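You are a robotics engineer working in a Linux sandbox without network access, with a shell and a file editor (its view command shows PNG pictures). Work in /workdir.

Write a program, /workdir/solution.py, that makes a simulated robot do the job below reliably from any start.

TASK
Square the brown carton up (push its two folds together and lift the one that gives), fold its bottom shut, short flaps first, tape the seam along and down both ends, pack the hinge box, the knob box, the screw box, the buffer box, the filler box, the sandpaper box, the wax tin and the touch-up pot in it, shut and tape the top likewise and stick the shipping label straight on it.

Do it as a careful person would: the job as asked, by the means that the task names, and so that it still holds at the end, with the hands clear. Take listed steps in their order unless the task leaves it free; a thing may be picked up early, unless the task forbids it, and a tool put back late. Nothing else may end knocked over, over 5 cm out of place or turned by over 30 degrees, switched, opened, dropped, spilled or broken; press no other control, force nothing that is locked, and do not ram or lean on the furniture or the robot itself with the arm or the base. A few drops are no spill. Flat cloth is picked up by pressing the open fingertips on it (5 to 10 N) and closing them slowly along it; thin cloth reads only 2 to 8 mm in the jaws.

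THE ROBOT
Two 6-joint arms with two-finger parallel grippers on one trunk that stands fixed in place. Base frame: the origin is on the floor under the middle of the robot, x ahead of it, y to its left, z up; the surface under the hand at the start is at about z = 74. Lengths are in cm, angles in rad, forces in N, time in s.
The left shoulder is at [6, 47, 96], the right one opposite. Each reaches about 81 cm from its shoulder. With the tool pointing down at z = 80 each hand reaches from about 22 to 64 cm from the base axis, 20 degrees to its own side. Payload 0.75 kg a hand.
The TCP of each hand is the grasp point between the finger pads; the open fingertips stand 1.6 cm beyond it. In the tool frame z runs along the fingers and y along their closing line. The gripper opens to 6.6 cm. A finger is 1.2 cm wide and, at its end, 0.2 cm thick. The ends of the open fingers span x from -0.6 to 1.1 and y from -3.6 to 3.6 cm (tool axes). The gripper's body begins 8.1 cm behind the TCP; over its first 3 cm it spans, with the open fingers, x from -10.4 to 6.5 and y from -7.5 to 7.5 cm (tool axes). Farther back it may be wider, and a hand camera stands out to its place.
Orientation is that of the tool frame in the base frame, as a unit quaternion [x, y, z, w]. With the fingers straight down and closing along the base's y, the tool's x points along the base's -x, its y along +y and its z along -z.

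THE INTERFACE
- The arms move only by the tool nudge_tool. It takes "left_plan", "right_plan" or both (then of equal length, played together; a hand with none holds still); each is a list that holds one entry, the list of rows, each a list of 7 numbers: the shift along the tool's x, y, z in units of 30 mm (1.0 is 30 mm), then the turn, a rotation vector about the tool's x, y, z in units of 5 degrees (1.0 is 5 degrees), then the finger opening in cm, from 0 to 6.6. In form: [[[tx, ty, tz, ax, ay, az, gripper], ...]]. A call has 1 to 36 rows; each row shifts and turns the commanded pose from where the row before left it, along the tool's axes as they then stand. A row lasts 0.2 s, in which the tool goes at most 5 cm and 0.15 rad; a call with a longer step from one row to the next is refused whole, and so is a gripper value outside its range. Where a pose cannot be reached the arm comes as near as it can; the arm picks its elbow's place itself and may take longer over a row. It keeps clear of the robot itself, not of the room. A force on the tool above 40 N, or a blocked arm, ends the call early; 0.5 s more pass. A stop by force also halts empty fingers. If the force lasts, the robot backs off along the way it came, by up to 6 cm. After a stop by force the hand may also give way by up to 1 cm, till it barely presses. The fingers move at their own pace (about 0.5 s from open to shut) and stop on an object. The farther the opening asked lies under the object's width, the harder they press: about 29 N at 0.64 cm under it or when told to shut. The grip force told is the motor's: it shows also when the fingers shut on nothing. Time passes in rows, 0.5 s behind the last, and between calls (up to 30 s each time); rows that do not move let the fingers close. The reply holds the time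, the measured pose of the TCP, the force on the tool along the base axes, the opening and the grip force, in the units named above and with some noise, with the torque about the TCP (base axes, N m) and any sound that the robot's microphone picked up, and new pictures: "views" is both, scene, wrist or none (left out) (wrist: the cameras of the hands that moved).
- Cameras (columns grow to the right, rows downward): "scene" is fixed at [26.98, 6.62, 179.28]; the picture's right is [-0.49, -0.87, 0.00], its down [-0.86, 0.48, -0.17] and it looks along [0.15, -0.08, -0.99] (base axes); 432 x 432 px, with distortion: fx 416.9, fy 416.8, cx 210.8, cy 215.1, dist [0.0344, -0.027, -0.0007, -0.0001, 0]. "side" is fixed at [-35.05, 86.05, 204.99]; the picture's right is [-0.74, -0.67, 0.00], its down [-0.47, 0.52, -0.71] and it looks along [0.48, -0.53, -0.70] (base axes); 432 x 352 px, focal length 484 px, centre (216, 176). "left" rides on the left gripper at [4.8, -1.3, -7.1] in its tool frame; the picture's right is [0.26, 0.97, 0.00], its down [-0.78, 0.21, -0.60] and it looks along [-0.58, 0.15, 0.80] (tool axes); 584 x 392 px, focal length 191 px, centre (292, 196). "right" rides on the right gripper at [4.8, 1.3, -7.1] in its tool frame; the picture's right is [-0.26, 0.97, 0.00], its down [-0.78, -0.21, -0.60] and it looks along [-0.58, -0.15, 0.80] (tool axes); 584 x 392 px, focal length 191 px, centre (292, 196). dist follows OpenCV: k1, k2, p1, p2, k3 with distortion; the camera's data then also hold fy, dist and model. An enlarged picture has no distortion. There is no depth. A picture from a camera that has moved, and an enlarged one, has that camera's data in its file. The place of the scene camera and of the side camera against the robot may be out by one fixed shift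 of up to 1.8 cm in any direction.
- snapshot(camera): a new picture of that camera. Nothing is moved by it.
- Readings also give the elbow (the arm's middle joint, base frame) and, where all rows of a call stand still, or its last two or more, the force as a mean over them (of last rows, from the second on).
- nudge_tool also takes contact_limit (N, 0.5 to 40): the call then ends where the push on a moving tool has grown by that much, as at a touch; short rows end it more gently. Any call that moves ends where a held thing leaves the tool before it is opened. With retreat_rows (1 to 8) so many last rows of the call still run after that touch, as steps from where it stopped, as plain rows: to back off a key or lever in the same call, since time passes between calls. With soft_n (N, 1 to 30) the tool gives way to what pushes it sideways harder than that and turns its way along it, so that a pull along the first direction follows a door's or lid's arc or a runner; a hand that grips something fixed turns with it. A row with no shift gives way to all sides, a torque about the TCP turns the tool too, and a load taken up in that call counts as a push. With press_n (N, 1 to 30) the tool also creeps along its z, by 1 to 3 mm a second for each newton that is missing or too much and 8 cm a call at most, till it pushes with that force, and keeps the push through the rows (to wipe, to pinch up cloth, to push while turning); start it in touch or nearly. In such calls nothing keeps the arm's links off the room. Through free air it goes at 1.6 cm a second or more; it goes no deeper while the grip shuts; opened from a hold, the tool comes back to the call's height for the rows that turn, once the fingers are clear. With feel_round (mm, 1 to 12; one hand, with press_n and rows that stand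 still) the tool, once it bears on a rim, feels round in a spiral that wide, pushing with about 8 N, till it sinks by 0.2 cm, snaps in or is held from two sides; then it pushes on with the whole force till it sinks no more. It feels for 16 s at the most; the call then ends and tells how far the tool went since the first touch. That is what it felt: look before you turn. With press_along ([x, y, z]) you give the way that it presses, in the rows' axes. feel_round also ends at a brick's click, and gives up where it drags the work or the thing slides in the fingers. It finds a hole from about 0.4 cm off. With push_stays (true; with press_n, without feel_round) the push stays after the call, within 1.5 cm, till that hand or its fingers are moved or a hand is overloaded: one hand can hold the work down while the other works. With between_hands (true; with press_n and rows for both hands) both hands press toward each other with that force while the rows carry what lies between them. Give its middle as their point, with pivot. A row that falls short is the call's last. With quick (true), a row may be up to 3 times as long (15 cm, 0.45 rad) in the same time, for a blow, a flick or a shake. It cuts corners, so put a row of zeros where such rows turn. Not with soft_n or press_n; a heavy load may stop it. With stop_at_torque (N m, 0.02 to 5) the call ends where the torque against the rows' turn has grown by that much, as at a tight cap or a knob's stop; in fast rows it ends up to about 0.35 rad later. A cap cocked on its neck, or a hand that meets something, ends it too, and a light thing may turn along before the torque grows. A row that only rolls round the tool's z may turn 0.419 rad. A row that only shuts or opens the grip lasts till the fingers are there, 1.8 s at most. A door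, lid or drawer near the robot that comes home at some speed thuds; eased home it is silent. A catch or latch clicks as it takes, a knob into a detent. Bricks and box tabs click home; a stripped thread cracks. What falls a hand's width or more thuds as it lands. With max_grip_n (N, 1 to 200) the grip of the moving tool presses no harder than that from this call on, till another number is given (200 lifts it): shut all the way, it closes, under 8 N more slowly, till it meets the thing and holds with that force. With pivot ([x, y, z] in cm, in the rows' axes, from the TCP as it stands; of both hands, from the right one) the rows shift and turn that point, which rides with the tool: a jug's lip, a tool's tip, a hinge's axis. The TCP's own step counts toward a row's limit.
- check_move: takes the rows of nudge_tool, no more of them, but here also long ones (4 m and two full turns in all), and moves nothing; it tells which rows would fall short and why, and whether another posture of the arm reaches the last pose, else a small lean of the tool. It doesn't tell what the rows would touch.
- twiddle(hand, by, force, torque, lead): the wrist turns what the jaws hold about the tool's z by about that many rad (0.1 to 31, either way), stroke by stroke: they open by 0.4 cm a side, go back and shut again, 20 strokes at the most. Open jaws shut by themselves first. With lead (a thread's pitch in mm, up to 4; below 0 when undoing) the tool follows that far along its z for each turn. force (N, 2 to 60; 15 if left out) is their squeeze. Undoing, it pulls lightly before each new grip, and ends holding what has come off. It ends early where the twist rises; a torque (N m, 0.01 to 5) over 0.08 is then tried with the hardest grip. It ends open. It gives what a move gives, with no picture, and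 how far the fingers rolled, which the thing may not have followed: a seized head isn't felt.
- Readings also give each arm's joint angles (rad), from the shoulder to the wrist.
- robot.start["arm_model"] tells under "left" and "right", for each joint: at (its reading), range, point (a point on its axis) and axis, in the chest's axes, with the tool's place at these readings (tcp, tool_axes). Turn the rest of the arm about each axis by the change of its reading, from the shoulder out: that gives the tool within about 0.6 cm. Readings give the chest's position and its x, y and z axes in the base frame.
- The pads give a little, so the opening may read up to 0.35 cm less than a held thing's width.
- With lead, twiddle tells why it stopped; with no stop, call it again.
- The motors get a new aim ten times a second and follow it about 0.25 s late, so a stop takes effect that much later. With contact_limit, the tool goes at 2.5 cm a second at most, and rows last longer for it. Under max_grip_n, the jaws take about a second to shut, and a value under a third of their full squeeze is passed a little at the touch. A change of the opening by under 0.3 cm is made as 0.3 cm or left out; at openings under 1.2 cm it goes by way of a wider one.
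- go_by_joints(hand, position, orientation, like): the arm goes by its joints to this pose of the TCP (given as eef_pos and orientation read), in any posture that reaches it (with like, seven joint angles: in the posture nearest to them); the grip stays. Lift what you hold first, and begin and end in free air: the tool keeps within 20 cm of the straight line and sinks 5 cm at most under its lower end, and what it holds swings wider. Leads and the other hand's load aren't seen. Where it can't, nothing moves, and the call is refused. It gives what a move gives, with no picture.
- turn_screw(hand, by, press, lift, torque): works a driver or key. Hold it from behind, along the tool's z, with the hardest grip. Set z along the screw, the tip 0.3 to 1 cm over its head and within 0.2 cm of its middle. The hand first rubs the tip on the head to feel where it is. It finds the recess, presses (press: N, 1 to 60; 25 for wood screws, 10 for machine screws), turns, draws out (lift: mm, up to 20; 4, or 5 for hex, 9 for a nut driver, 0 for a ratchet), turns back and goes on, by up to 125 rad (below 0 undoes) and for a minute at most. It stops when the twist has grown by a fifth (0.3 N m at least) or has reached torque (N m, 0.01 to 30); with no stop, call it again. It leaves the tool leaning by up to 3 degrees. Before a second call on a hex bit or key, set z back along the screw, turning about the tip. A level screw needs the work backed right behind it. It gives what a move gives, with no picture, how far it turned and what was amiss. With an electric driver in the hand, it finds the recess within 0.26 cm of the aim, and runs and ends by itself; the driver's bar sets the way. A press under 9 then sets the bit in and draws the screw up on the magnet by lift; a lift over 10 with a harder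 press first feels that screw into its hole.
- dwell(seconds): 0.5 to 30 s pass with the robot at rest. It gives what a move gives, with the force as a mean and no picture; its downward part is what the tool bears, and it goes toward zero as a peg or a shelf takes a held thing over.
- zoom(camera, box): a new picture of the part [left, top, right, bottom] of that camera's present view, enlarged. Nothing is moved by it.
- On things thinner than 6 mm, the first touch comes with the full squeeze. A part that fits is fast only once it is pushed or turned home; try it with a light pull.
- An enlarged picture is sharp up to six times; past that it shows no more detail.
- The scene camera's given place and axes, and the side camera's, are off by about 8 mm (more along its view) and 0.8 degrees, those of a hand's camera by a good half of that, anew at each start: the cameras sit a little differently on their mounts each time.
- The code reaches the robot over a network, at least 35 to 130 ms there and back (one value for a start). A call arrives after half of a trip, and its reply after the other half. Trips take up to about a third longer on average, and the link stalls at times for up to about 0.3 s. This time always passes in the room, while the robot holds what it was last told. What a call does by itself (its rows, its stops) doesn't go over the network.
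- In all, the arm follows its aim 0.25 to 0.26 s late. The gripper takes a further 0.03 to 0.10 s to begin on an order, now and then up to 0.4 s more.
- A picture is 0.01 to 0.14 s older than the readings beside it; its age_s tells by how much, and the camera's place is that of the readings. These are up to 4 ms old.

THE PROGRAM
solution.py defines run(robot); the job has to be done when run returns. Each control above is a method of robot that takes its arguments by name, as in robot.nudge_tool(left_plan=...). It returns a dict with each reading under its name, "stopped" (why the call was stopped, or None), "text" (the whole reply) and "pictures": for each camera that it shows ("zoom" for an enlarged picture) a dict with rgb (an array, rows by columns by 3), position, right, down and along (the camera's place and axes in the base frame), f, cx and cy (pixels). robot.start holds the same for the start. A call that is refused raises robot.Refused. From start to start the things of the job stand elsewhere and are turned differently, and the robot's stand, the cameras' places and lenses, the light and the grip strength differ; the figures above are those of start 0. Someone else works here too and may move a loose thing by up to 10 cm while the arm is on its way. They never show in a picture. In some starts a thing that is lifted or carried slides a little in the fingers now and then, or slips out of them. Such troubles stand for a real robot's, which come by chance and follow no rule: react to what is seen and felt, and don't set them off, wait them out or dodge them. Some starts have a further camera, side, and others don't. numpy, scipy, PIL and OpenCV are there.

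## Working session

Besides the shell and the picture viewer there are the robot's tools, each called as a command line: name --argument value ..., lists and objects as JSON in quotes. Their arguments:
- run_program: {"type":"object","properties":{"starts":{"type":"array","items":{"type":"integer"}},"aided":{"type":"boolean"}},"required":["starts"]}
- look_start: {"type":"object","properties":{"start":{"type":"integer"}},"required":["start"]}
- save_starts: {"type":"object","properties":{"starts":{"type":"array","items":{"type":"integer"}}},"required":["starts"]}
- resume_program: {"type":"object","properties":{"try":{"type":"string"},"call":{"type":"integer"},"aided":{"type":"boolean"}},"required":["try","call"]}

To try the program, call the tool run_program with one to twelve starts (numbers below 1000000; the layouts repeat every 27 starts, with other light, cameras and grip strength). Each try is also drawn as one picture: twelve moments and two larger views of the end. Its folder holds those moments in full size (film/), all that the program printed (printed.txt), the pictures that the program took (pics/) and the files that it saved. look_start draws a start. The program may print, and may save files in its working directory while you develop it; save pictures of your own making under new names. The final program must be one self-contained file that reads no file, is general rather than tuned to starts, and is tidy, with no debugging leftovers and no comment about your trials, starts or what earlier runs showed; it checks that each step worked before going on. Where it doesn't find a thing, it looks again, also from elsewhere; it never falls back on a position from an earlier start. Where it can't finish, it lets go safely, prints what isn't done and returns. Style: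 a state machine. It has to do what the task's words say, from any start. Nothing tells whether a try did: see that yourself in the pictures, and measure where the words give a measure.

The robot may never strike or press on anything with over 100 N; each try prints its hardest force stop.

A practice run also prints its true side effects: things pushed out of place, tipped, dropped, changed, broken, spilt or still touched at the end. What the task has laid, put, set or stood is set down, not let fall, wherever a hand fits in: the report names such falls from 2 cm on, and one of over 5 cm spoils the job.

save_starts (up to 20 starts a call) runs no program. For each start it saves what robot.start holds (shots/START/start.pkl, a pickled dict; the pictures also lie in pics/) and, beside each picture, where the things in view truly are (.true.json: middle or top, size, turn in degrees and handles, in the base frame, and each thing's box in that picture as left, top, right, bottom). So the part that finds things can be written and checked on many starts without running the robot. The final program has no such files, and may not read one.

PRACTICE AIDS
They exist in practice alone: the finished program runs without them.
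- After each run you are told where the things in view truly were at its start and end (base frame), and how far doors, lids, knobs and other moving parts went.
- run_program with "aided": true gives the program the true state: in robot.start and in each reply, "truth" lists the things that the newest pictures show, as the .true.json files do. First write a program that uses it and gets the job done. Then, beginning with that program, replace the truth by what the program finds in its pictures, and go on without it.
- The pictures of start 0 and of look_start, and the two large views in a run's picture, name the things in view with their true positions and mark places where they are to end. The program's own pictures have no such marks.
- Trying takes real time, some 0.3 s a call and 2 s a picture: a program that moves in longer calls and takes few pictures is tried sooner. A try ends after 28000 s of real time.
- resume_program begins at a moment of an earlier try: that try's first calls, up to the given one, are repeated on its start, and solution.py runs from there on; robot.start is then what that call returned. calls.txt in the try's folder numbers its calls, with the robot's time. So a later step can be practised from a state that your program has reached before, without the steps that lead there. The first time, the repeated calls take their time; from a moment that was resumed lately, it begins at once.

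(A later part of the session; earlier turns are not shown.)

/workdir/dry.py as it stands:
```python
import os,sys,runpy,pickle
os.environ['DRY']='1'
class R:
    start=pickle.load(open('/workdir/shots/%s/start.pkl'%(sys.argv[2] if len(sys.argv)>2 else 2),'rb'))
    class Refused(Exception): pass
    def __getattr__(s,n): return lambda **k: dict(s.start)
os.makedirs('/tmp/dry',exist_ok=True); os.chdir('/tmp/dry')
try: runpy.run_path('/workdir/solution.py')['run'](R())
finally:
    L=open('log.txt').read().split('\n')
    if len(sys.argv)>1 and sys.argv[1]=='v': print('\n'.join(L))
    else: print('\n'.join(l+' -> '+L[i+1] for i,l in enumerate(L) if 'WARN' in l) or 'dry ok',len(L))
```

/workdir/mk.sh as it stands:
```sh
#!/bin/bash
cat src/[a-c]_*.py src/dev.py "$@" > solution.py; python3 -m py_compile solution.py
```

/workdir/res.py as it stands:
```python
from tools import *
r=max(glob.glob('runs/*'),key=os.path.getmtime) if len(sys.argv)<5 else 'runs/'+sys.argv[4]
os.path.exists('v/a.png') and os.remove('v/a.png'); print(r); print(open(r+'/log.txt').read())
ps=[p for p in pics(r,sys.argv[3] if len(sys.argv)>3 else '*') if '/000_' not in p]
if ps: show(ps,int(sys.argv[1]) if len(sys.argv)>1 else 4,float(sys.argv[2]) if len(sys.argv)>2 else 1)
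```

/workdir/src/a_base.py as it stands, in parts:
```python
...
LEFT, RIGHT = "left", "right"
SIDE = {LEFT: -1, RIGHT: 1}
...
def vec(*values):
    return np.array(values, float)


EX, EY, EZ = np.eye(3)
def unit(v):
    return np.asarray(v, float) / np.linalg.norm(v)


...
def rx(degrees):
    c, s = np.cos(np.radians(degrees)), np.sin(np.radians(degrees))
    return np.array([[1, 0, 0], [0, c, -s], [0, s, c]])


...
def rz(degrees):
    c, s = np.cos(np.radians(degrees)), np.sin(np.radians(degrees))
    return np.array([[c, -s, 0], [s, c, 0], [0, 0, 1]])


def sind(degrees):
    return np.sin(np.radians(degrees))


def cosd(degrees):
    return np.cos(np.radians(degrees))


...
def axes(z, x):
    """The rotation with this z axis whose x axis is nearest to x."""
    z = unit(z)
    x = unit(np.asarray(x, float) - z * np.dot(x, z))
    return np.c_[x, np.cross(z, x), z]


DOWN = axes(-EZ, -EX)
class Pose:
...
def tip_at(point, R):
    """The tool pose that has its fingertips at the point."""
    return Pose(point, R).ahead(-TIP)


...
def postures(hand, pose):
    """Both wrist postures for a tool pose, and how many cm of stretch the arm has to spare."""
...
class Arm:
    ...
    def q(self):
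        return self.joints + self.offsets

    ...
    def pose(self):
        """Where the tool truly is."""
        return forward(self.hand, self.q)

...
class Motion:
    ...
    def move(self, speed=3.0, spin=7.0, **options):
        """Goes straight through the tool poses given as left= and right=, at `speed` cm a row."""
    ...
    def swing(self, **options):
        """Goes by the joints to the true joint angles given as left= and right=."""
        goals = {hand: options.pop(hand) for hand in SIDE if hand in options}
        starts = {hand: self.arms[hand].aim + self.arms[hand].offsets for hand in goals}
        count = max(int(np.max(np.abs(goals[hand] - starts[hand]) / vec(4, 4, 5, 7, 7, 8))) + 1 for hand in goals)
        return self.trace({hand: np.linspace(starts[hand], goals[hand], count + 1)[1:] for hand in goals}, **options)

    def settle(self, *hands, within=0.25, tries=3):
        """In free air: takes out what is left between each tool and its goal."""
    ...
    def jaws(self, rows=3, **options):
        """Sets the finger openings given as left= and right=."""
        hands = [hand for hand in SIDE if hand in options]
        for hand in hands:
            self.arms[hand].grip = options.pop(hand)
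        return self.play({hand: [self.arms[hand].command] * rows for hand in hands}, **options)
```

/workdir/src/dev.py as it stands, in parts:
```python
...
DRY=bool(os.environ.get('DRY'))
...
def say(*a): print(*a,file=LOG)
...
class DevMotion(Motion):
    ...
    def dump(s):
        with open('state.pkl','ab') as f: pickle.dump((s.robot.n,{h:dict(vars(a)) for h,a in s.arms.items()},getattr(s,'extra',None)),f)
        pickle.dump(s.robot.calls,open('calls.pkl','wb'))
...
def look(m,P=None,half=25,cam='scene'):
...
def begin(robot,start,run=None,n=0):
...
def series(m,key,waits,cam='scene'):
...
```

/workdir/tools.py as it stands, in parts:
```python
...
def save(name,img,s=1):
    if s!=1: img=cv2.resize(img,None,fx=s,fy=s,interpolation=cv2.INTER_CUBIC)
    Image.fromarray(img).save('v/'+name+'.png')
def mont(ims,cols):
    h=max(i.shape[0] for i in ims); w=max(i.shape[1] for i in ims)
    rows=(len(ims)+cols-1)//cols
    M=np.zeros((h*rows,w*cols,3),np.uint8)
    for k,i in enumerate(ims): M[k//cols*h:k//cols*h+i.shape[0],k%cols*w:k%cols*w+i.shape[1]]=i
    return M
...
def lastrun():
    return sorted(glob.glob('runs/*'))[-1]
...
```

resume_program --try "026_start2" --call 69 --aided true

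```text
start 2: the program crashed; ended at 172 s after 13 calls; force stops 1, the hardest at 46 N; side effects: kit carton left bottom is still touched; kit carton front bottom is still touched; picture: runs/031_start2/film.png
truly, at the start (base frame, cm): brown carton middle [41.0, -3.5, 74.2], turned -90.0 degrees; hinge box middle [37.1, 13.9, 75.8], turned -92.0 degrees; brown carton inside top [36.5, -3.5, 82.8], turned -90.0 degrees; knob box middle [27.5, 25.7, 76.0], turned 158.0 degrees; screw box middle [65.2, 21.4, 75.4], turned -83.0 degrees; buffer box middle [35.7, 29.5, 75.1], turned -169.0 degrees; filler box middle [52.3, 16.1, 75.1], turned -78.0 degrees; sandpaper box middle [47.8, 30.5, 75.2], turned -45.0 degrees; wax tin middle [61.5, -5.5, 75.3], turned -15.0 degrees; touch-up pot middle [36.5, 22.1, 76.0], turned -11.0 degrees; shipping label middle [65.5, -28.0, 81.5], turned -90.0 degrees; brown carton back bottom flap middle [31.6, -20.5, 75.2], turned to 0.0 degrees (shut 90.0, open 0.0); brown carton front bottom flap middle [31.6, -3.5, 74.2], turned to 0.0 degrees (shut 90.0, open 0.0); end rail middle [39.0, 42.5, 84.3], turned -90.0 degrees; brown carton left bottom flap middle [32.0, 0.0, 74.9], turned to 0.0 degrees (shut 90.0, open 0.0); brown carton back wall middle [41.0, -20.5, 75.2], turned to 178.0 degrees (shut 90.0, open 0.0)
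truly, at the end (base frame, cm): brown carton middle [34.5, -10.9, 87.7], turned -84.0 degrees; hinge box middle [37.1, 13.9, 75.8], turned -92.0 degrees; brown carton inside top [43.1, -9.9, 92.1], turned -84.0 degrees; knob box middle [27.5, 25.7, 76.0], turned 158.0 degrees; screw box middle [65.2, 21.4, 75.4], turned -83.0 degrees; buffer box middle [35.7, 29.5, 75.1], turned -169.0 degrees; filler box middle [52.3, 16.1, 75.1], turned -78.0 degrees; sandpaper box middle [47.8, 30.5, 75.2], turned -45.0 degrees; wax tin middle [61.5, -5.5, 75.3], turned -15.0 degrees; touch-up pot middle [36.5, 22.1, 76.0], turned -11.0 degrees; shipping label middle [65.5, -28.0, 81.5], turned -90.0 degrees; brown carton right bottom flap middle [44.1, -18.1, 92.9], turned to 82.7 degrees (shut 90.0, open 0.0); brown carton left bottom flap middle [42.1, -2.4, 91.5], turned to 101.8 degrees (shut 90.0, open 0.0); brown carton front bottom flap middle [37.0, -10.6, 96.2], turned to 35.4 degrees (shut 90.0, open 0.0); brown carton left wall middle [41.8, 1.8, 87.7], turned to 87.6 degrees (shut 90.0, open 0.0); brown carton back bottom flap middle [51.9, -9.7, 97.1], turned to -0.8 degrees (shut 90.0, open 0.0)
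truly, parts that move: brown carton back bottom flap turns from 90 (shut) to 0 (open) degrees: 0 at the start, -0.8 to 0 on the way, -0.8 at the end; brown carton front bottom flap turns from 90 (shut) to 0 (open) degrees: 0 at the start, 0 to 35.4 on the way, 35.4 at the end; brown carton left bottom flap turns from 90 (shut) to 0 (open) degrees: 0 at the start, 0 to 101.8 on the way, 101.8 at the end; brown carton back wall turns from 90 (shut) to 0 (open) degrees: 178 at the start, 178 to 178 on the way, 178 at the end; brown carton left wall turns from 90 (shut) to 0 (open) degrees: 90.7 at the start, 87.6 to 92.1 on the way, 87.6 at the end; brown carton right wall turns from 90 (shut) to 0 (open) degrees: 90.7 at the start, 87.6 to 92.1 on the way, 87.6 at the end; brown carton right bottom flap turns from 90 (shut) to 0 (open) degrees: -0 at the start, -0 to 98.7 on the way, 82.7 at the end; brown carton left top flap turns from 90 (shut) to 0 (open) degrees: -0 at the start, -0 to -0 on the way, -0 at the end
Traceback (most recent call last):
  File "solution.py", line 497, in run
    m.move(right=[long(RIGHT,1,a) for a in range(0,91,10)],speed=1.2)
    ~~~~~~^^^^^^^^^^^^^^^^^^^^^^^^^^^^^^^^^^^^^^^^^^^^^^^^^^^^^^^^^^^
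  File "solution.py", line 341, in move
    return self.trace({hand: path[1:] for hand, path in paths.items()}, **options)
           ~~~~~~~~~~^^^^^^^^^^^^^^^^^^^^^^^^^^^^^^^^^^^^^^^^^^^^^^^^^^^^^^^^^^^^^
  File "solution.py", line 412, in trace
    return super().trace(paths,**o)
           ~~~~~~~~~~~~~^^^^^^^^^^^
  File "solution.py", line 320, in trace
    stopped = self.play({hand: self.arms[hand].commands(
  File "solution.py", line 426, in play
    if r and 'row\'s line' not in r and getattr(s,'strict',True): raise Trouble(r)
                                                                  ^^^^^^^^^^^^^^^^
devmod.Trouble: stopped in row 12 (right hand): the force on the tool passed its limit at 46 N (the readings are from after the stop); the commanded pose is now the measured one
```

```bash
cd /workdir; python3 res.py 3 1
```

```text
runs/031_start2
70 155.0  l tip [32.9 5.8 96.4] err [0. -0. 0.1] F [6 -4 0] g 6.43 r tip [40.8 -25.4 96.3] err [-0. -0. -0.1] F [7 0 -1] g 0.00
71 159.0  l tip [33.6 -1.8 93.3] err [0.3 -0.2 1.6] F [2 -2 10] g 6.55 r tip [41.4 -17.7 92.4] err [0.1 0.4 0.8] F [2 1 8] g 0.00
    front bottom flap 2 | left bottom flap 80 | left wall 91 | right bottom flap 92 | right wall 91 brown carton [31.5, -10.7, 87.6] yaw -83.0 tilt 90
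    back bottom flap 0 | front bottom flap 2 | left bottom flap 81 | left wall 91 | right bottom flap 92 | right wall 91 brown carton [31.5, -10.7, 87.6] yaw -83.0 tilt 90
74 162.4  l tip [34.7 -3.8 93.7] err [-0.1 -0.2 -0.1] F [-8 8 4] g 6.44
    back bottom flap 0 | front bottom flap 17 | left bottom flap 102 | left wall 92 | right bottom flap 94 | right wall 92 brown carton [32.6, -10.8, 87.6] yaw -84.0 tilt 90
    back bottom flap 0 | front bottom flap 17 | left bottom flap 101 | left wall 92 | right bottom flap 94 | right wall 92 brown carton [32.6, -10.8, 87.6] yaw -84.0 tilt 90
77 165.2  l tip [35.6 -4.5 94.1] err [-1.4 -0.5 -0. ] F [-13 8 3] g 6.44
    back bottom flap 0 | front bottom flap 31 | left bottom flap 98 | left wall 92 | right bottom flap 99 | right wall 92 brown carton [33.4, -10.9, 87.8] yaw -87.0 tilt 90
    back bottom flap 0 | front bottom flap 31 | left bottom flap 98 | left wall 92 | right bottom flap 99 | right wall 92 brown carton [33.4, -10.9, 87.8] yaw -87.0 tilt 90
80 168.1  r tip [50.9 -16.6 98.5] err [0.1 -0.1 -0.2] F [-8 -2 -1] g 0.00
    back bottom flap -0 | front bottom flap 32 | left bottom flap 101 | left wall 88 | right bottom flap 82 | right wall 88 brown carton [35.1, -10.9, 88.2] yaw -82.0 tilt 92
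82 171.5  r tip [44.1 -16.5 97.7] err [0. 0. 0.] F [-1 0 4] g 0.00 stopped in row 12 (right hand): the force on the tool passed its limit at 46 N (the readings are from after the stop); the commanded pose is now the measured one
```

View /workdir/v/a.png

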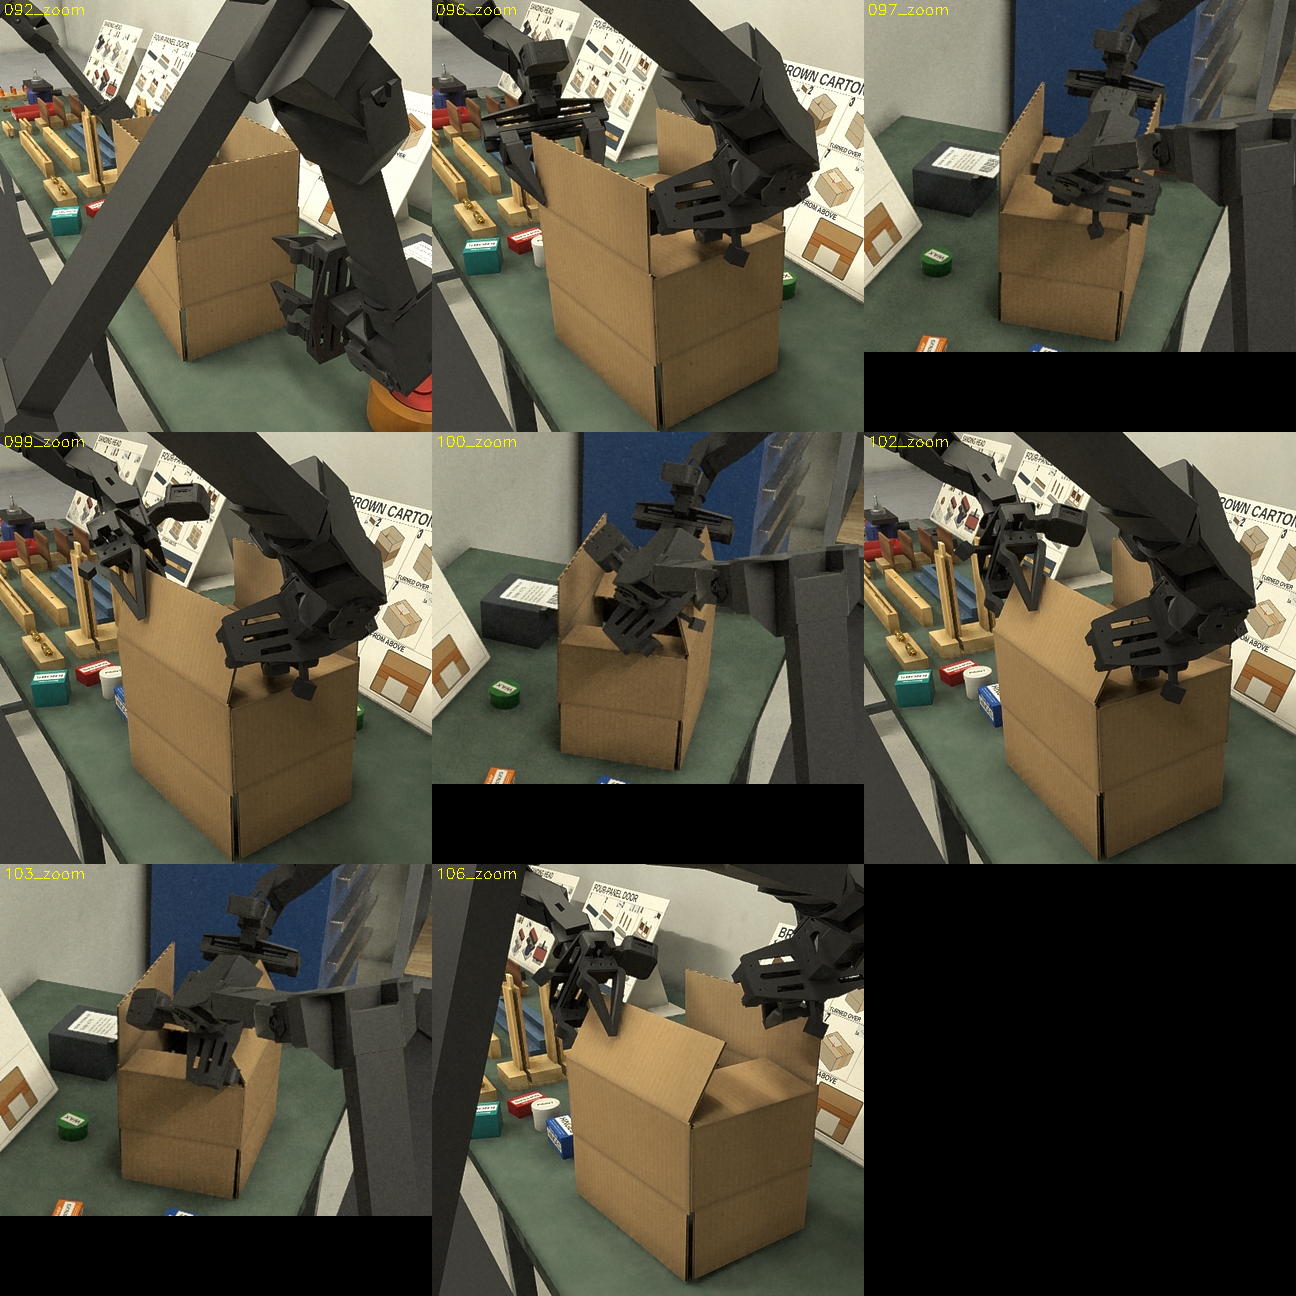

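```bash
cd /workdir; ls -lat v | head -30; for r in runs/0{04,05,06,07,08,09,10,11}*; do echo $r $(ls $r/pics | wc -l); done; cat rect.py
```

```text
total 3020
-rw-r--r--  1 agent agent 2216375 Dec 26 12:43 a.png
drwxr-xr-x  2 agent agent    4096 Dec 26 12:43 .
drwxr-xr-x 10 agent agent    4096 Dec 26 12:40 ..
-rw-r--r--  1 agent agent  862237 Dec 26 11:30 b.png
runs/004_start2 22
runs/005_start2 26
runs/006_start2 22
runs/007_start1 56
runs/007_start2 56
runs/008_start2 8
runs/009_start4 14
runs/010_start2 8
runs/011_start2 18
from ba import *
def plane(p,c,R,o,ex,ey,xr,yr,s=25,grid=2):
    X,Y=np.meshgrid(np.arange(xr[0],xr[1],1/s),np.arange(yr[0],yr[1],1/s))
    P=o+X.reshape(-1,1)*ex+Y.reshape(-1,1)*ey; u=(proj(p,c,R,P)-.5).reshape(*X.shape,2).astype(np.float32)
    I=cv2.remap(p['rgb'],u[...,0],u[...,1],cv2.INTER_CUBIC); J=I.copy()
    if grid:
      for x in range(int(np.ceil(xr[0]/grid))*grid,int(xr[1]),grid):
        k=int((x-xr[0])*s); cv2.line(J,(k,0),(k,9999),(0,255,255),1); cv2.putText(I,str(x),(k+2,12),0,.4,(255,255,0),1)
      for y in range(int(np.ceil(yr[0]/grid))*grid,int(yr[1]),grid):
        k=int((y-yr[0])*s); cv2.line(J,(0,k),(9999,k),(0,255,255),1); cv2.putText(I,str(y),(2,k-2),0,.4,(255,255,0),1)
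    return cv2.addWeighted(I,.75,J,.25,0)
```

```bash
cd /workdir; cat > exp/e9.py <<'E'
def run(robot):
    m,L,R=begin(robot,2)
    sc=m.sc['scene']; p=vec(45,-12,105); v=unit(p-sc['position']); say(sc['position'],v)
    z=unit(np.cross(EZ,v)*-1); z=z if z[0]>0 else -z
    z=unit(z+0.8*np.cross(v,z)*np.sign(-np.cross(v,z)[2]))
    m.move(left=L.goal+vec(-5,25,10))
    out=[]
    for k,(x,g) in enumerate(((v,6.6),(v,0),(np.cross(v,z),6.6),(-v,6.6))):
        R.grip=g; P=Pose(p,axes(z,x)); q=max(postures(RIGHT,P)[0],key=lambda q:q[4]); say(q)
        m.swing(right=q); m.settle(RIGHT); m.jaws(right=g)
        r=look(m,p-z*8,17)
        out.append((R.pose.p,R.pose.R,r and r['pictures']['zoom']))
    pickle.dump(out,open('hand.pkl','wb'))
E
./mk.sh exp/e9.py; python3 dry.py v
```

```text
[  8.12 -73.49 122.51] [ 0.5   0.83 -0.24]
1 l tip [ 34.6  45.  106.7] q [  3 -13  99   2  95   4]
[ 59.23  37.6   50.44 -52.38  99.87 167.75]
2 r tip [ 45.9 -12.8 104. ] q [ 59  38  50 -52 100 168]
3 r tip [ 45.9 -12.8 104. ] q [ 59  38  50 -52 100 168]
[ 59.23  37.6   50.44 -52.38  99.87 167.75]
4 r tip [ 45.9 -12.8 104. ] q [ 59  38  50 -52 100 168]
5 r tip [ 45.9 -12.8 104. ] q [ 59  38  50 -52 100 168]
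[ 59.23  37.6   50.44 -52.38  99.87  77.75]
6 r tip [ 45.9 -12.8 104. ] q [ 59  38  50 -52 100  78]
7 r tip [ 45.9 -12.8 104. ] q [ 59  38  50 -52 100  78]
[ 59.23  37.6   50.44 -52.38  99.87 -12.25]
8 r tip [ 45.9 -12.8 104. ] q [ 59  38  50 -52 100 -12]
9 r tip [ 45.9 -12.8 104. ] q [ 59  38  50 -52 100 -12]
```

run_program --starts '[2]' --aided true

```text
start 2: the program ran to its end; ended at 32 s after 23 calls; force stops 0; side effects: none; picture: runs/032_start2/film.png
truly, at the start (base frame, cm): brown carton middle [41.0, -3.5, 74.2], turned -90.0 degrees; hinge box middle [37.1, 13.9, 75.8], turned -92.0 degrees; brown carton inside top [36.5, -3.5, 82.8], turned -90.0 degrees; knob box middle [27.5, 25.7, 76.0], turned 158.0 degrees; screw box middle [65.2, 21.4, 75.4], turned -83.0 degrees; buffer box middle [35.7, 29.5, 75.1], turned -169.0 degrees; filler box middle [52.3, 16.1, 75.1], turned -78.0 degrees; sandpaper box middle [47.8, 30.5, 75.2], turned -45.0 degrees; wax tin middle [61.5, -5.5, 75.3], turned -15.0 degrees; touch-up pot middle [36.5, 22.1, 76.0], turned -11.0 degrees; shipping label middle [65.5, -28.0, 81.5], turned -90.0 degrees; brown carton back bottom flap middle [31.6, -20.5, 75.2], turned to 0.0 degrees (shut 90.0, open 0.0); brown carton front bottom flap middle [31.6, -3.5, 74.2], turned to 0.0 degrees (shut 90.0, open 0.0); end rail middle [39.0, 42.5, 84.3], turned -90.0 degrees; brown carton left bottom flap middle [32.0, 0.0, 74.9], turned to 0.0 degrees (shut 90.0, open 0.0); brown carton back wall middle [41.0, -20.5, 75.2], turned to 178.0 degrees (shut 90.0, open 0.0)
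truly, at the end (base frame, cm): brown carton middle [41.0, -3.5, 74.2], turned -90.0 degrees; hinge box middle [37.1, 13.9, 75.8], turned -92.0 degrees; brown carton inside top [36.5, -3.5, 82.8], turned -90.0 degrees; knob box middle [27.5, 25.7, 76.0], turned 158.0 degrees; screw box middle [65.2, 21.4, 75.4], turned -83.0 degrees; buffer box middle [35.7, 29.5, 75.1], turned -169.0 degrees; filler box middle [52.3, 16.1, 75.1], turned -78.0 degrees; sandpaper box middle [47.8, 30.5, 75.2], turned -45.0 degrees; wax tin middle [61.5, -5.5, 75.3], turned -15.0 degrees; touch-up pot middle [36.5, 22.1, 76.0], turned -11.0 degrees; shipping label middle [65.5, -28.0, 81.5], turned -90.0 degrees; end rail middle [39.0, 42.5, 84.3], turned -90.0 degrees; middle rail middle [45.5, 42.5, 84.3], turned -90.0 degrees; end rail middle [52.0, 42.5, 84.3], turned -90.0 degrees; brown carton back wall middle [41.0, -20.5, 75.2], turned to 178.0 degrees (shut 90.0, open 0.0); brown carton back top flap middle [50.4, -20.5, 75.2], turned to 0.0 degrees (shut 90.0, open 0.0)
truly, parts that move: brown carton back bottom flap turns from 90 (shut) to 0 (open) degrees: 0 at the start, 0 to 0 on the way, 0 at the end; brown carton front bottom flap turns from 90 (shut) to 0 (open) degrees: 0 at the start, 0 to 0 on the way, 0 at the end; brown carton left bottom flap turns from 90 (shut) to 0 (open) degrees: 0 at the start, 0 to 0 on the way, 0 at the end; brown carton back wall turns from 90 (shut) to 0 (open) degrees: 178 at the start, 178 to 178 on the way, 178 at the end; brown carton back top flap turns from 90 (shut) to 0 (open) degrees: 0 at the start, 0 to 0 on the way, 0 at the end
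```

```bash
cd /workdir; cat > h1.py <<'E'
from tools import *
r=lastrun(); out=pickle.load(open(r+'/hand.pkl','rb')); ims=[]
for k,(p,R,pc) in enumerate(out):
    a=1 if k!=2 else 0
    s=20; U,Z=np.meshgrid(np.arange(-14,14,1/s),np.arange(-24,4,1/s))
    P=p+U[...,None]*R[:,a]+Z[...,None]*R[:,2]-pc['position']; d=P@pc['along']
    u=pc['cx']+pc['f']*(P@pc['right'])/d; v=pc['cy']+pc['f']*(P@pc['down'])/d
    I=cv2.remap(pc['rgb'],u.astype('f4'),v.astype('f4'),cv2.INTER_CUBIC); I=(255*(I/255.)**.55).astype('u1'); J=I.copy()
    for x in range(-14,14,2): c=int((x+14)*s); cv2.line(J,(c,0),(c,999),(0,255,255),1); cv2.putText(I,str(x),(c+2,12),0,.4,(255,0,0),1)
    for z in range(-24,4,2): c=int((z+24)*s); cv2.line(J,(0,c),(999,c),(0,255,255),1); cv2.putText(I,str(z),(2,c-2),0,.4,(255,0,0),1)
    ims.append(cv2.addWeighted(I,.8,J,.2,0))
save('a',mont(ims,2))
E
python3 h1.py
```

```text
(no output)
```

View /workdir/v/a.png

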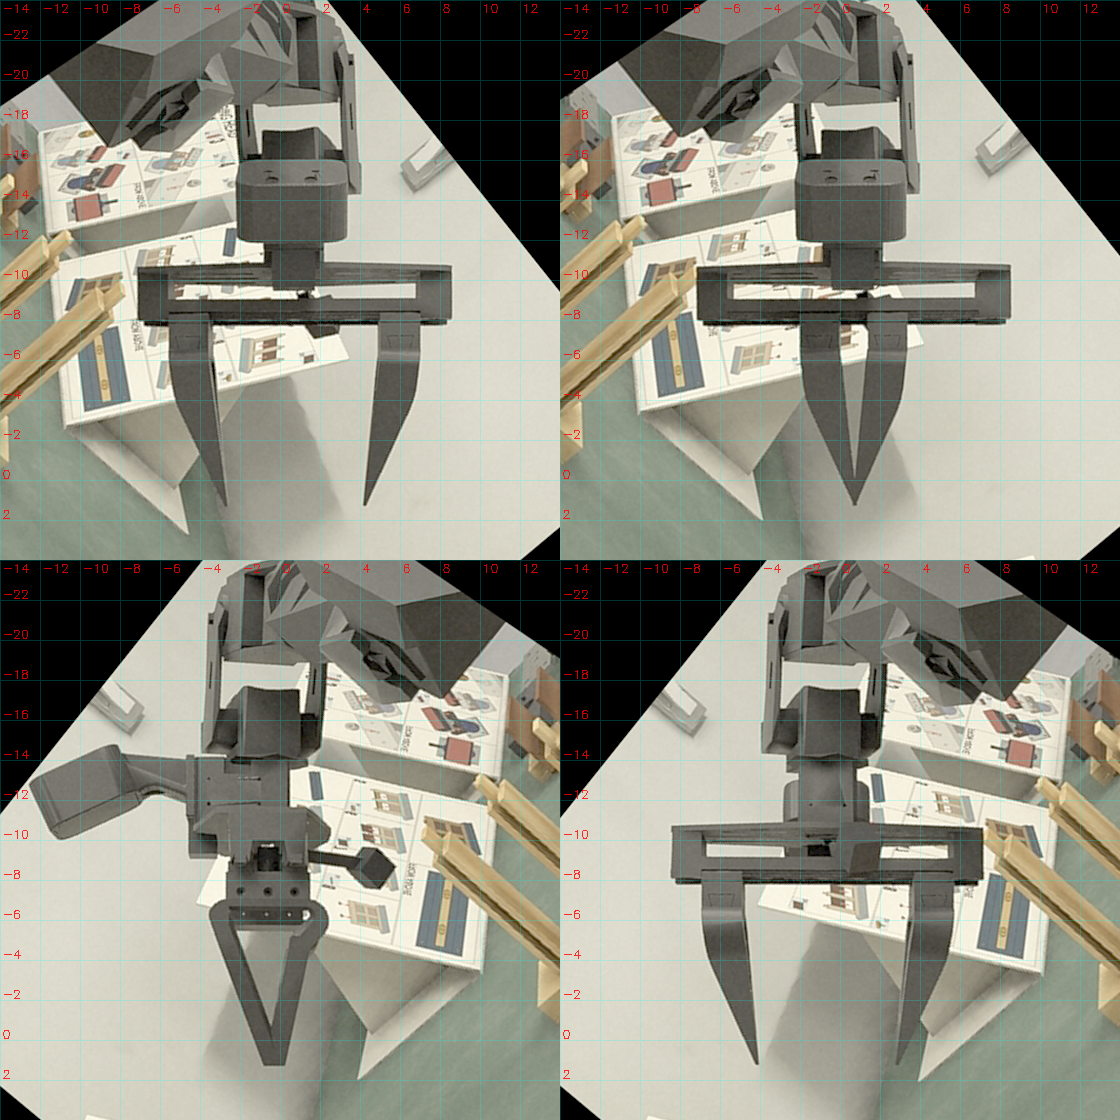

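```bash
cd /workdir; cat > exp/e10.py <<'E'
def run(robot):
    m,L,R=begin(robot,2,'026_start2',69)
    C=Pose((39.65,-9.95,92.5),rz(-3)); c=C.p
    def endtool(h,t): s=SIDE[h]; return axes((0,s*sind(t),-cosd(t)),(0,-s,0))
    def shortpt(h,a,x=0,off=0,r=4):
        s=SIDE[h]
        return vec(x,-s*12,-.2)+r*vec(0,s*sind(a),cosd(a))+(.4+off)*vec(0,-s*cosd(a),sind(a))
    def short(h,a,x=0,off=0,r=5): return C@tip_at(shortpt(h,a,x,off,r),endtool(h,np.interp(a,[0,100],[55,35])))
    def both(angs,**k): return {h:[short(h,a,**k) for a in angs] for h in SIDE}
    L.grip=0; R.grip=0
    m.move(left=[L.goal+vec(0,3,8),short(LEFT,0,off=3)],right=[R.goal+vec(0,-3,8),short(RIGHT,0,off=3)])
    m.settle(LEFT,RIGHT)
    for wait in (0,0,0,30,60,120):
        m.move(**both(range(0 if wait==0 and m.robot.n<72 else 40,121,10)),speed=1.5,free=False)
        for k in range(wait//30): DRY or m.robot.dwell(seconds=30)
        look(m,c,25)
        m.move(**both(range(110,39,-10)),speed=1.5)
        look(m,c,25)
    series(m,['left bottom flap','right bottom flap'],[5,10,20])
    say(L.traits.T,R.traits.T)
E
./mk.sh exp/e10.py; python3 dry.py
```

```text
dry ok 17
```

resume_program --try "026_start2" --call 69 --aided true

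```text
start 2: the program ran to its end; ended at 438 s after 38 calls; force stops 0; side effects: none; picture: runs/033_start2/film.png
truly, at the start (base frame, cm): brown carton middle [41.0, -3.5, 74.2], turned -90.0 degrees; hinge box middle [37.1, 13.9, 75.8], turned -92.0 degrees; brown carton inside top [36.5, -3.5, 82.8], turned -90.0 degrees; knob box middle [27.5, 25.7, 76.0], turned 158.0 degrees; screw box middle [65.2, 21.4, 75.4], turned -83.0 degrees; buffer box middle [35.7, 29.5, 75.1], turned -169.0 degrees; filler box middle [52.3, 16.1, 75.1], turned -78.0 degrees; sandpaper box middle [47.8, 30.5, 75.2], turned -45.0 degrees; wax tin middle [61.5, -5.5, 75.3], turned -15.0 degrees; touch-up pot middle [36.5, 22.1, 76.0], turned -11.0 degrees; shipping label middle [65.5, -28.0, 81.5], turned -90.0 degrees; brown carton back bottom flap middle [31.6, -20.5, 75.2], turned to 0.0 degrees (shut 90.0, open 0.0); brown carton front bottom flap middle [31.6, -3.5, 74.2], turned to 0.0 degrees (shut 90.0, open 0.0); end rail middle [39.0, 42.5, 84.3], turned -90.0 degrees; brown carton left bottom flap middle [32.0, 0.0, 74.9], turned to 0.0 degrees (shut 90.0, open 0.0); brown carton back wall middle [41.0, -20.5, 75.2], turned to 178.0 degrees (shut 90.0, open 0.0)
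truly, at the end (base frame, cm): brown carton middle [30.8, -8.8, 87.6], turned -93.0 degrees; hinge box middle [37.1, 13.9, 75.8], turned -92.0 degrees; knob box middle [27.5, 25.7, 76.0], turned 158.0 degrees; screw box middle [65.2, 21.4, 75.4], turned -83.0 degrees; buffer box middle [35.7, 29.5, 75.1], turned -169.0 degrees; filler box middle [52.3, 16.1, 75.1], turned -78.0 degrees; sandpaper box middle [47.8, 30.5, 75.2], turned -45.0 degrees; wax tin middle [61.5, -5.5, 75.3], turned -15.0 degrees; touch-up pot middle [36.5, 22.1, 76.0], turned -11.0 degrees; shipping label middle [65.5, -28.0, 81.5], turned -90.0 degrees; brown carton right bottom flap middle [39.1, -17.6, 93.6], turned to 72.8 degrees (shut 90.0, open 0.0); brown carton left bottom flap middle [39.7, -1.5, 93.6], turned to 72.3 degrees (shut 90.0, open 0.0); brown carton right wall middle [38.8, -21.7, 87.6], turned to 87.8 degrees (shut 90.0, open 0.0); brown carton left wall middle [40.0, 2.6, 87.6], turned to 87.8 degrees (shut 90.0, open 0.0); brown carton front bottom flap middle [30.8, -8.8, 97.0], turned to 0.6 degrees (shut 90.0, open 0.0); brown carton back bottom flap middle [48.1, -10.3, 97.0], turned to 0.0 degrees (shut 90.0, open 0.0)
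truly, parts that move: brown carton back bottom flap turns from 90 (shut) to 0 (open) degrees: 0 at the start, 0 to 0 on the way, 0 at the end; brown carton front bottom flap turns from 90 (shut) to 0 (open) degrees: 0 at the start, 0 to 0.8 on the way, 0.6 at the end; brown carton left bottom flap turns from 90 (shut) to 0 (open) degrees: 0 at the start, 0 to 119.8 on the way, 72.3 at the end; brown carton back wall turns from 90 (shut) to 0 (open) degrees: 178 at the start, 92.1 to 178 on the way, 92.3 at the end; brown carton left wall turns from 90 (shut) to 0 (open) degrees: 90.7 at the start, 87.7 to 90.7 on the way, 87.8 at the end; brown carton right wall turns from 90 (shut) to 0 (open) degrees: 90.7 at the start, 87.7 to 90.7 on the way, 87.8 at the end; brown carton right bottom flap turns from 90 (shut) to 0 (open) degrees: -0 at the start, -0 to 120.6 on the way, 72.8 at the end; brown carton left top flap turns from 90 (shut) to 0 (open) degrees: -0 at the start, -0 to -0 on the way, -0 at the end
```

```bash
cd /workdir; python3 res.py 3 1
```

```text
runs/033_start2
70 155.0  l tip [40.5 5.4 97.5] err [0. -0.1 0.2] F [4 -1 -2] g 0.00 r tip [38.9 -25.3 97.2] err [0. -0. -0.1] F [7 0 -2] g 0.00
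71 158.4  l tip [40. -2.8 91.1] err [-0.1 -0.3 0.9] F [1 -3 7] g 0.00 r tip [39.4 -16.9 90.8] err [0.1 0.5 0.6] F [1 3 7] g 0.00
    back bottom flap 0 | front bottom flap 1 | left bottom flap 108 | left wall 88 | right bottom flap 112 | right wall 88 brown carton [30.8, -8.8, 87.6] yaw -93.0 tilt 90
73 160.8  l tip [40.2 -1. 96.5] err [0.1 -0.1 0.1] F [7 -7 0] g 0.00 r tip [39. -19. 96.6] err [-0.1 0.1 0.2] F [6 4 -1] g 0.00
    back bottom flap 0 | front bottom flap 1 | left bottom flap 54 | left wall 88 | right bottom flap 57 | right wall 88 brown carton [30.8, -8.8, 87.6] yaw -93.0 tilt 90
75 163.4  l tip [40.1 -2.8 90.9] err [0. -0.3 0.7] F [1 -3 6] g 0.00 r tip [39.3 -17.1 90.8] err [-0. 0.3 0.6] F [1 2 7] g 0.00
    back bottom flap 0 | front bottom flap 1 | left bottom flap 109 | left wall 88 | right bottom flap 112 | right wall 88 brown carton [30.7, -8.8, 87.6] yaw -93.0 tilt 90
77 165.8  l tip [40.2 -0.9 96.4] err [0. -0. 0.] F [8 -7 0] g 0.00 r tip [39.1 -19.1 96.5] err [-0.1 -0. 0.1] F [6 4 -1] g 0.00
    back bottom flap 0 | front bottom flap 1 | left bottom flap 58 | left wall 88 | right bottom flap 60 | right wall 88 brown carton [30.7, -8.8, 87.6] yaw -93.0 tilt 90
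79 168.4  l tip [39.9 -2.8 90.8] err [-0.1 -0.3 0.6] F [1 -2 5] g 0.00 r tip [39.3 -17.2 90.8] err [0. 0.2 0.7] F [0 2 5] g 0.00
    back bottom flap 0 | front bottom flap 1 | left bottom flap 110 | left wall 88 | right bottom flap 112 | right wall 88 brown carton [30.7, -8.8, 87.6] yaw -93.0 tilt 90
81 170.9  l tip [40. -0.9 96.3] err [-0.1 -0. -0.1] F [8 -8 0] g 0.00 r tip [39.1 -19.1 96.5] err [-0.1 -0.1 0.1] F [5 3 -1] g 0.00
    back bottom flap 0 | front bottom flap 1 | left bottom flap 60 | left wall 88 | right bottom flap 62 | right wall 88 brown carton [30.6, -8.8, 87.6] yaw -93.0 tilt 90
83 173.5  l tip [40. -2.8 90.8] err [-0. -0.3 0.6] F [2 -3 7] g 0.00 r tip [39.5 -17. 90.8] err [0.2 0.4 0.7] F [1 2 6] g 0.00
    back wall 92 | front bottom flap 1 | left bottom flap 119 | left wall 88 | right bottom flap 117 | right wall 88 brown carton [30.7, -8.8, 87.6] yaw -93.0 tilt 90
86 206.7  l tip [40.2 -0.9 96.3] err [0. -0. -0.1] F [7 -6 0] g 0.00 r tip [39.1 -19. 96.4] err [-0.1 0. 0.1] F [7 2 -1] g 0.00
    back bottom flap 0 | front bottom flap 1 | left bottom flap 72 | left wall 88 | right bottom flap 71 | right wall 88 brown carton [30.6, -8.8, 87.6] yaw -93.0 tilt 90
88 209.3  l tip [40. -2.7 90.7] err [-0. -0.2 0.5] F [1 -3 5] g 0.00 r tip [39.4 -17.1 90.8] err [0.1 0.3 0.6] F [1 2 5] g 0.00
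    back wall 92 | front bottom flap 1 | left bottom flap 120 | left wall 88 | right bottom flap 119 | right wall 88 brown carton [30.8, -8.8, 87.6] yaw -93.0 tilt 90
92 273.0  l tip [40.1 -0.9 96.5] err [-0. -0. 0.1] F [7 -7 0] g 0.00 r tip [39.2 -18.9 96.4] err [0. 0.1 0. ] F [6 2 0] g 0.00
    back bottom flap 0 | front bottom flap 1 | left bottom flap 74 | left wall 88 | right bottom flap 72 | right wall 88 brown carton [30.7, -8.8, 87.6] yaw -93.0 tilt 90
94 275.6  l tip [39.9 -2.7 90.9] err [-0.1 -0.2 0.8] F [1 -3 5] g 0.00 r tip [39.3 -17.1 90.7] err [0. 0.3 0.5] F [1 2 6] g 0.00
    back wall 92 | front bottom flap 1 | left bottom flap 120 | left wall 88 | right bottom flap 121 | right wall 88 brown carton [30.8, -8.8, 87.6] yaw -93.0 tilt 90
100 400.5  l tip [40.2 -1. 96.5] err [0. -0.1 0.1] F [7 -8 0] g 0.00 r tip [39.2 -18.9 96.5] err [-0. 0.1 0.1] F [6 3 -2] g 0.00
    back bottom flap 0 | front bottom flap 1 | left bottom flap 72 | left wall 88 | right bottom flap 73 | right wall 88 brown carton [30.8, -8.8, 87.6] yaw -93.0 tilt 90
series ['left bottom flap', 'right bottom flap'] 406.4:72/73 417.2:72/73 438.0:72/73
[[ 0.18 -0.03 -0.11 -0.57 -0.19  0.37]
 [ 1.07  0.93  1.13  1.24  0.9   1.23]] [[-0.1  -0.    0.05  0.39  0.33 -0.43]
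 [ 1.02  1.01  0.94  0.87  0.91  0.74]]
```

```bash
cd /workdir; cat > exp/e10.py <<'E'
def run(robot):
    m,L,R=begin(robot,2,'026_start2',69)
    C=Pose((39.65,-9.95,92.5),rz(-3)); c=C.p
    def endtool(h,t): s=SIDE[h]; return axes((0,s*sind(t),-cosd(t)),(0,-s,0))
    def shortpt(h,a,x=0,off=0,r=4):
        s=SIDE[h]
        return vec(x,-s*12,-.2)+r*vec(0,s*sind(a),cosd(a))+(.4+off)*vec(0,-s*cosd(a),sind(a))
    def short(h,a,x=0,off=0,r=4.5): return C@tip_at(shortpt(h,a,x,off,r),endtool(h,np.interp(a,[0,90,150],[55,30,5])))
    def both(angs,**k): return {h:[short(h,a,**k) for a in angs] for h in SIDE}
    L.grip=0; R.grip=0
    m.move(left=[L.goal+vec(0,3,8),short(LEFT,0,off=3)],right=[R.goal+vec(0,-3,8),short(RIGHT,0,off=3)])
    m.settle(LEFT,RIGHT)
    for top in (130,140,150):
        m.move(**both(range(0 if top==130 else 70,top+1,10)),speed=1.5,free=False)
        look(m,c,25)
        m.move(**both(range(top,69,-10)),speed=1.5)
        look(m,c,25)
    series(m,['left bottom flap','right bottom flap'],[5])
E
./mk.sh exp/e10.py; python3 dry.py v
```

```text
70 l tip [40.5  5.4 96.8] q [ 34  20  96  65  51 -97] r tip [ 38.8 -25.3  96.8] q [   7    2  121   64   64 -114]
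71 l tip [40.1 -1.7 89.7] q [ 52  46  48   9  76 -43] r tip [ 39.2 -18.2  89.7] q [ 36  15 100  12  57 -57]
72 l tip [40.1 -2.1 94.2] q [ 46  32  70  31  56 -59] r tip [ 39.2 -17.8  94.2] q [ 27   7 109  40  52 -82]
73 l tip [40.1 -1.2 89.1] q [ 53  48  44   6  81 -41] r tip [ 39.2 -18.7  89.1] q [ 37  16  99   8  59 -54]
74 l tip [40.1 -2.1 94.2] q [ 46  32  70  31  56 -59] r tip [ 39.2 -17.8  94.2] q [ 27   7 109  40  52 -82]
75 l tip [40.1 -0.6 88.6] q [ 53  51  39   3  86 -40] r tip [ 39.2 -19.3  88.6] q [ 38  17  98   4  62 -51]
76 l tip [40.1 -2.1 94.2] q [ 46  32  70  31  56 -59] r tip [ 39.2 -17.8  94.2] q [ 27   7 109  40  52 -82]
```

```bash
cd /workdir; cat > exp/e10.py <<'E'
def run(robot):
    m,L,R=begin(robot,2,'026_start2',69)
    C=Pose((39.65,-9.95,92.5),rz(-3)); c=C.p
    def endtool(h,t): return rx(SIDE[h]*t)@DOWN
    def shortpt(h,a,x=0,off=0,r=4):
        s=SIDE[h]
        return vec(x,-s*12,-.2)+r*vec(0,s*sind(a),cosd(a))+(.2+off)*vec(0,-s*cosd(a),sind(a))
    def short(h,a,x=2,off=0,r=4.5): return C@tip_at(shortpt(h,a,x,off,r),endtool(h,np.interp(a,[0,90,150],[50,35,5])))
    def both(angs,**k): return {h:[short(h,a,**k) for a in angs] for h in SIDE}
    L.grip=0; R.grip=0
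    m.move(left=[L.goal+vec(0,3,8),short(LEFT,0,off=3)],right=[R.goal+vec(0,-3,8),short(RIGHT,0,off=3)])
    m.settle(LEFT,RIGHT)
    for top in (130,140,150):
        m.move(**both(range(0 if top==130 else 70,top+1,10)),speed=1.5,free=False)
        look(m,c,25)
        m.move(**both(range(top,69,-10)),speed=1.5)
        look(m,c,25)
    series(m,['left bottom flap','right bottom flap'],[5])
E
./mk.sh exp/e10.py; python3 dry.py v
```

```text
70 l tip [42.4  5.1 96.8] q [34 23 88 55 53  3] r tip [ 40.9 -25.2  96.8] q [  9   4 115  57  63 -17]
71 l tip [42.1 -1.6 89.6] q [50 48 44 10 77 45] r tip [ 41.2 -18.5  89.6] q [33 17 98 14 57 29]
72 l tip [42.1 -2.2 94. ] q [44 35 67 34 56 27] r tip [ 41.2 -17.9  94. ] q [ 24  10 107  44  52   3]
73 l tip [42.1 -1.1 89. ] q [51 52 37  7 84 47] r tip [ 41.2 -19.   89. ] q [35 18 96  9 60 34]
74 l tip [42.1 -2.2 94. ] q [44 35 67 34 56 27] r tip [ 41.2 -17.9  94. ] q [ 24  10 107  44  52   3]
  WARN left slack 0 at 8/9 q=[52. 57. 28.  3. 91. 49.]
75 l tip [42.1 -0.5 88.5] q [52 57 28  3 91 49] r tip [ 41.1 -19.6  88.5] q [36 20 94  4 63 37]
  WARN left slack 0 at 0/9 q=[52. 57. 28.  3. 91. 49.]
76 l tip [42.1 -2.2 94. ] q [44 35 67 34 56 27] r tip [ 41.2 -17.9  94. ] q [ 24  10 107  44  52   3]
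```

resume_program --try "026_start2" --call 69 --aided true

```text
start 2: the program ran to its end; ended at 176 s after 15 calls; force stops 0; side effects: none; picture: runs/034_start2/film.png
truly, at the start (base frame, cm): brown carton middle [41.0, -3.5, 74.2], turned -90.0 degrees; hinge box middle [37.1, 13.9, 75.8], turned -92.0 degrees; brown carton inside top [36.5, -3.5, 82.8], turned -90.0 degrees; knob box middle [27.5, 25.7, 76.0], turned 158.0 degrees; screw box middle [65.2, 21.4, 75.4], turned -83.0 degrees; buffer box middle [35.7, 29.5, 75.1], turned -169.0 degrees; filler box middle [52.3, 16.1, 75.1], turned -78.0 degrees; sandpaper box middle [47.8, 30.5, 75.2], turned -45.0 degrees; wax tin middle [61.5, -5.5, 75.3], turned -15.0 degrees; touch-up pot middle [36.5, 22.1, 76.0], turned -11.0 degrees; shipping label middle [65.5, -28.0, 81.5], turned -90.0 degrees; brown carton back bottom flap middle [31.6, -20.5, 75.2], turned to 0.0 degrees (shut 90.0, open 0.0); brown carton front bottom flap middle [31.6, -3.5, 74.2], turned to 0.0 degrees (shut 90.0, open 0.0); end rail middle [39.0, 42.5, 84.3], turned -90.0 degrees; brown carton left bottom flap middle [32.0, 0.0, 74.9], turned to 0.0 degrees (shut 90.0, open 0.0); brown carton back wall middle [41.0, -20.5, 75.2], turned to 178.0 degrees (shut 90.0, open 0.0)
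truly, at the end (base frame, cm): brown carton middle [30.8, -8.9, 87.6], turned -92.0 degrees; hinge box middle [37.1, 13.9, 75.8], turned -92.0 degrees; brown carton inside top [39.5, -9.2, 92.1], turned -92.0 degrees; knob box middle [27.5, 25.7, 76.0], turned 158.0 degrees; screw box middle [65.2, 21.4, 75.4], turned -83.0 degrees; buffer box middle [35.7, 29.5, 75.1], turned -169.0 degrees; filler box middle [52.3, 16.1, 75.1], turned -78.0 degrees; sandpaper box middle [47.8, 30.5, 75.2], turned -45.0 degrees; wax tin middle [61.5, -5.5, 75.3], turned -15.0 degrees; touch-up pot middle [36.5, 22.1, 76.0], turned -11.0 degrees; shipping label middle [65.5, -28.0, 81.5], turned -90.0 degrees; brown carton right bottom flap middle [39.4, -17.6, 93.7], turned to 71.0 degrees (shut 90.0, open 0.0); brown carton left bottom flap middle [39.6, -1.4, 93.8], turned to 70.5 degrees (shut 90.0, open 0.0); brown carton right wall middle [39.1, -21.7, 87.6], turned to 87.8 degrees (shut 90.0, open 0.0); brown carton left wall middle [39.9, 2.6, 87.6], turned to 87.8 degrees (shut 90.0, open 0.0); brown carton back bottom flap middle [48.2, -10.1, 97.0], turned to 0.0 degrees (shut 90.0, open 0.0)
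truly, parts that move: brown carton back bottom flap turns from 90 (shut) to 0 (open) degrees: 0 at the start, 0 to 0 on the way, 0 at the end; brown carton front bottom flap turns from 90 (shut) to 0 (open) degrees: 0 at the start, 0 to 0.8 on the way, 0.6 at the end; brown carton left bottom flap turns from 90 (shut) to 0 (open) degrees: 0 at the start, 0 to 130.4 on the way, 70.5 at the end; brown carton back wall turns from 90 (shut) to 0 (open) degrees: 178 at the start, 91.1 to 178 on the way, 92.5 at the end; brown carton left wall turns from 90 (shut) to 0 (open) degrees: 90.7 at the start, 87.5 to 90.7 on the way, 87.8 at the end; brown carton right wall turns from 90 (shut) to 0 (open) degrees: 90.7 at the start, 87.5 to 90.7 on the way, 87.8 at the end; brown carton right bottom flap turns from 90 (shut) to 0 (open) degrees: -0 at the start, -0 to 133 on the way, 71 at the end; brown carton left top flap turns from 90 (shut) to 0 (open) degrees: -0 at the start, -0 to -0 on the way, -0 at the end
```

```bash
cd /workdir; python3 res.py 3 1
```

```text
runs/034_start2
70 153.6  l tip [42.4 5.1 96.9] err [-0.1 -0. 0.1] F [-6 5 0] g 0.00 r tip [40.9 -25.2 96.9] err [0. -0. 0.1] F [1 -1 -4] g 0.00
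71 157.3  l tip [42. -2.2 90.4] err [-0.2 -0.5 0.8] F [-7 6 1] g 0.00 r tip [41.2 -17.7 90.3] err [-0. 0.7 0.8] F [-4 2 3] g 0.00
    back bottom flap 0 | left bottom flap 112 | left wall 89 | right bottom flap 111 | right wall 89 brown carton [30.5, -9.0, 87.6] yaw -93.0 tilt 90
73 159.4  l tip [42.1 -2.2 94.3] err [0. -0. 0.3] F [8 -8 0] g 0.00 r tip [41.1 -17.8 94.1] err [-0.1 0.1 0.1] F [7 4 -1] g 0.00
    back bottom flap 0 | front bottom flap 1 | left bottom flap 64 | left wall 89 | right bottom flap 64 | right wall 89 brown carton [30.6, -9.0, 87.6] yaw -93.0 tilt 90
75 162.0  l tip [42. -1.7 89.7] err [-0.1 -0.6 0.8] F [-8 7 0] g 0.00 r tip [41.1 -18.3 89.6] err [-0.1 0.7 0.6] F [-5 0 2] g 0.00
    back wall 92 | left bottom flap 120 | left wall 88 | right bottom flap 122 | right wall 88 brown carton [30.7, -9.0, 87.6] yaw -92.0 tilt 90
77 164.4  l tip [42.1 -2.3 94. ] err [0. -0.1 -0.1] F [9 -9 1] g 0.00 r tip [41.1 -17.8 94.2] err [-0.1 0.1 0.2] F [6 4 -1] g 0.00
    back bottom flap 0 | front bottom flap 1 | left bottom flap 66 | left wall 88 | right bottom flap 65 | right wall 88 brown carton [30.8, -9.0, 87.6] yaw -92.0 tilt 90
  WARN left slack 0 at 8/9 q=[52. 57. 28.  3. 91. 49.]
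79 167.0  l tip [41.9 -1.1 89.2] err [-0.2 -0.6 0.6] F [-9 9 0] g 0.00 r tip [41.1 -19. 89.2] err [-0.1 0.5 0.7] F [-6 1 1] g 0.00
    back wall 92 | left bottom flap 130 | left wall 88 | right bottom flap 133 | right wall 88 brown carton [30.8, -8.9, 87.6] yaw -92.0 tilt 90
  WARN left slack 0 at 0/9 q=[52. 57. 28.  3. 91. 49.]
81 169.6  l tip [42.1 -2.2 94.1] err [0. 0. 0.] F [9 -10 0] g 0.00 r tip [41.2 -17.8 94.1] err [-0. 0.1 0. ] F [6 4 -1] g 0.00
    back bottom flap 0 | front bottom flap 1 | left bottom flap 70 | left wall 88 | right bottom flap 71 | right wall 88 brown carton [30.8, -8.9, 87.6] yaw -92.0 tilt 90
series ['left bottom flap', 'right bottom flap'] 175.5:70/71
```

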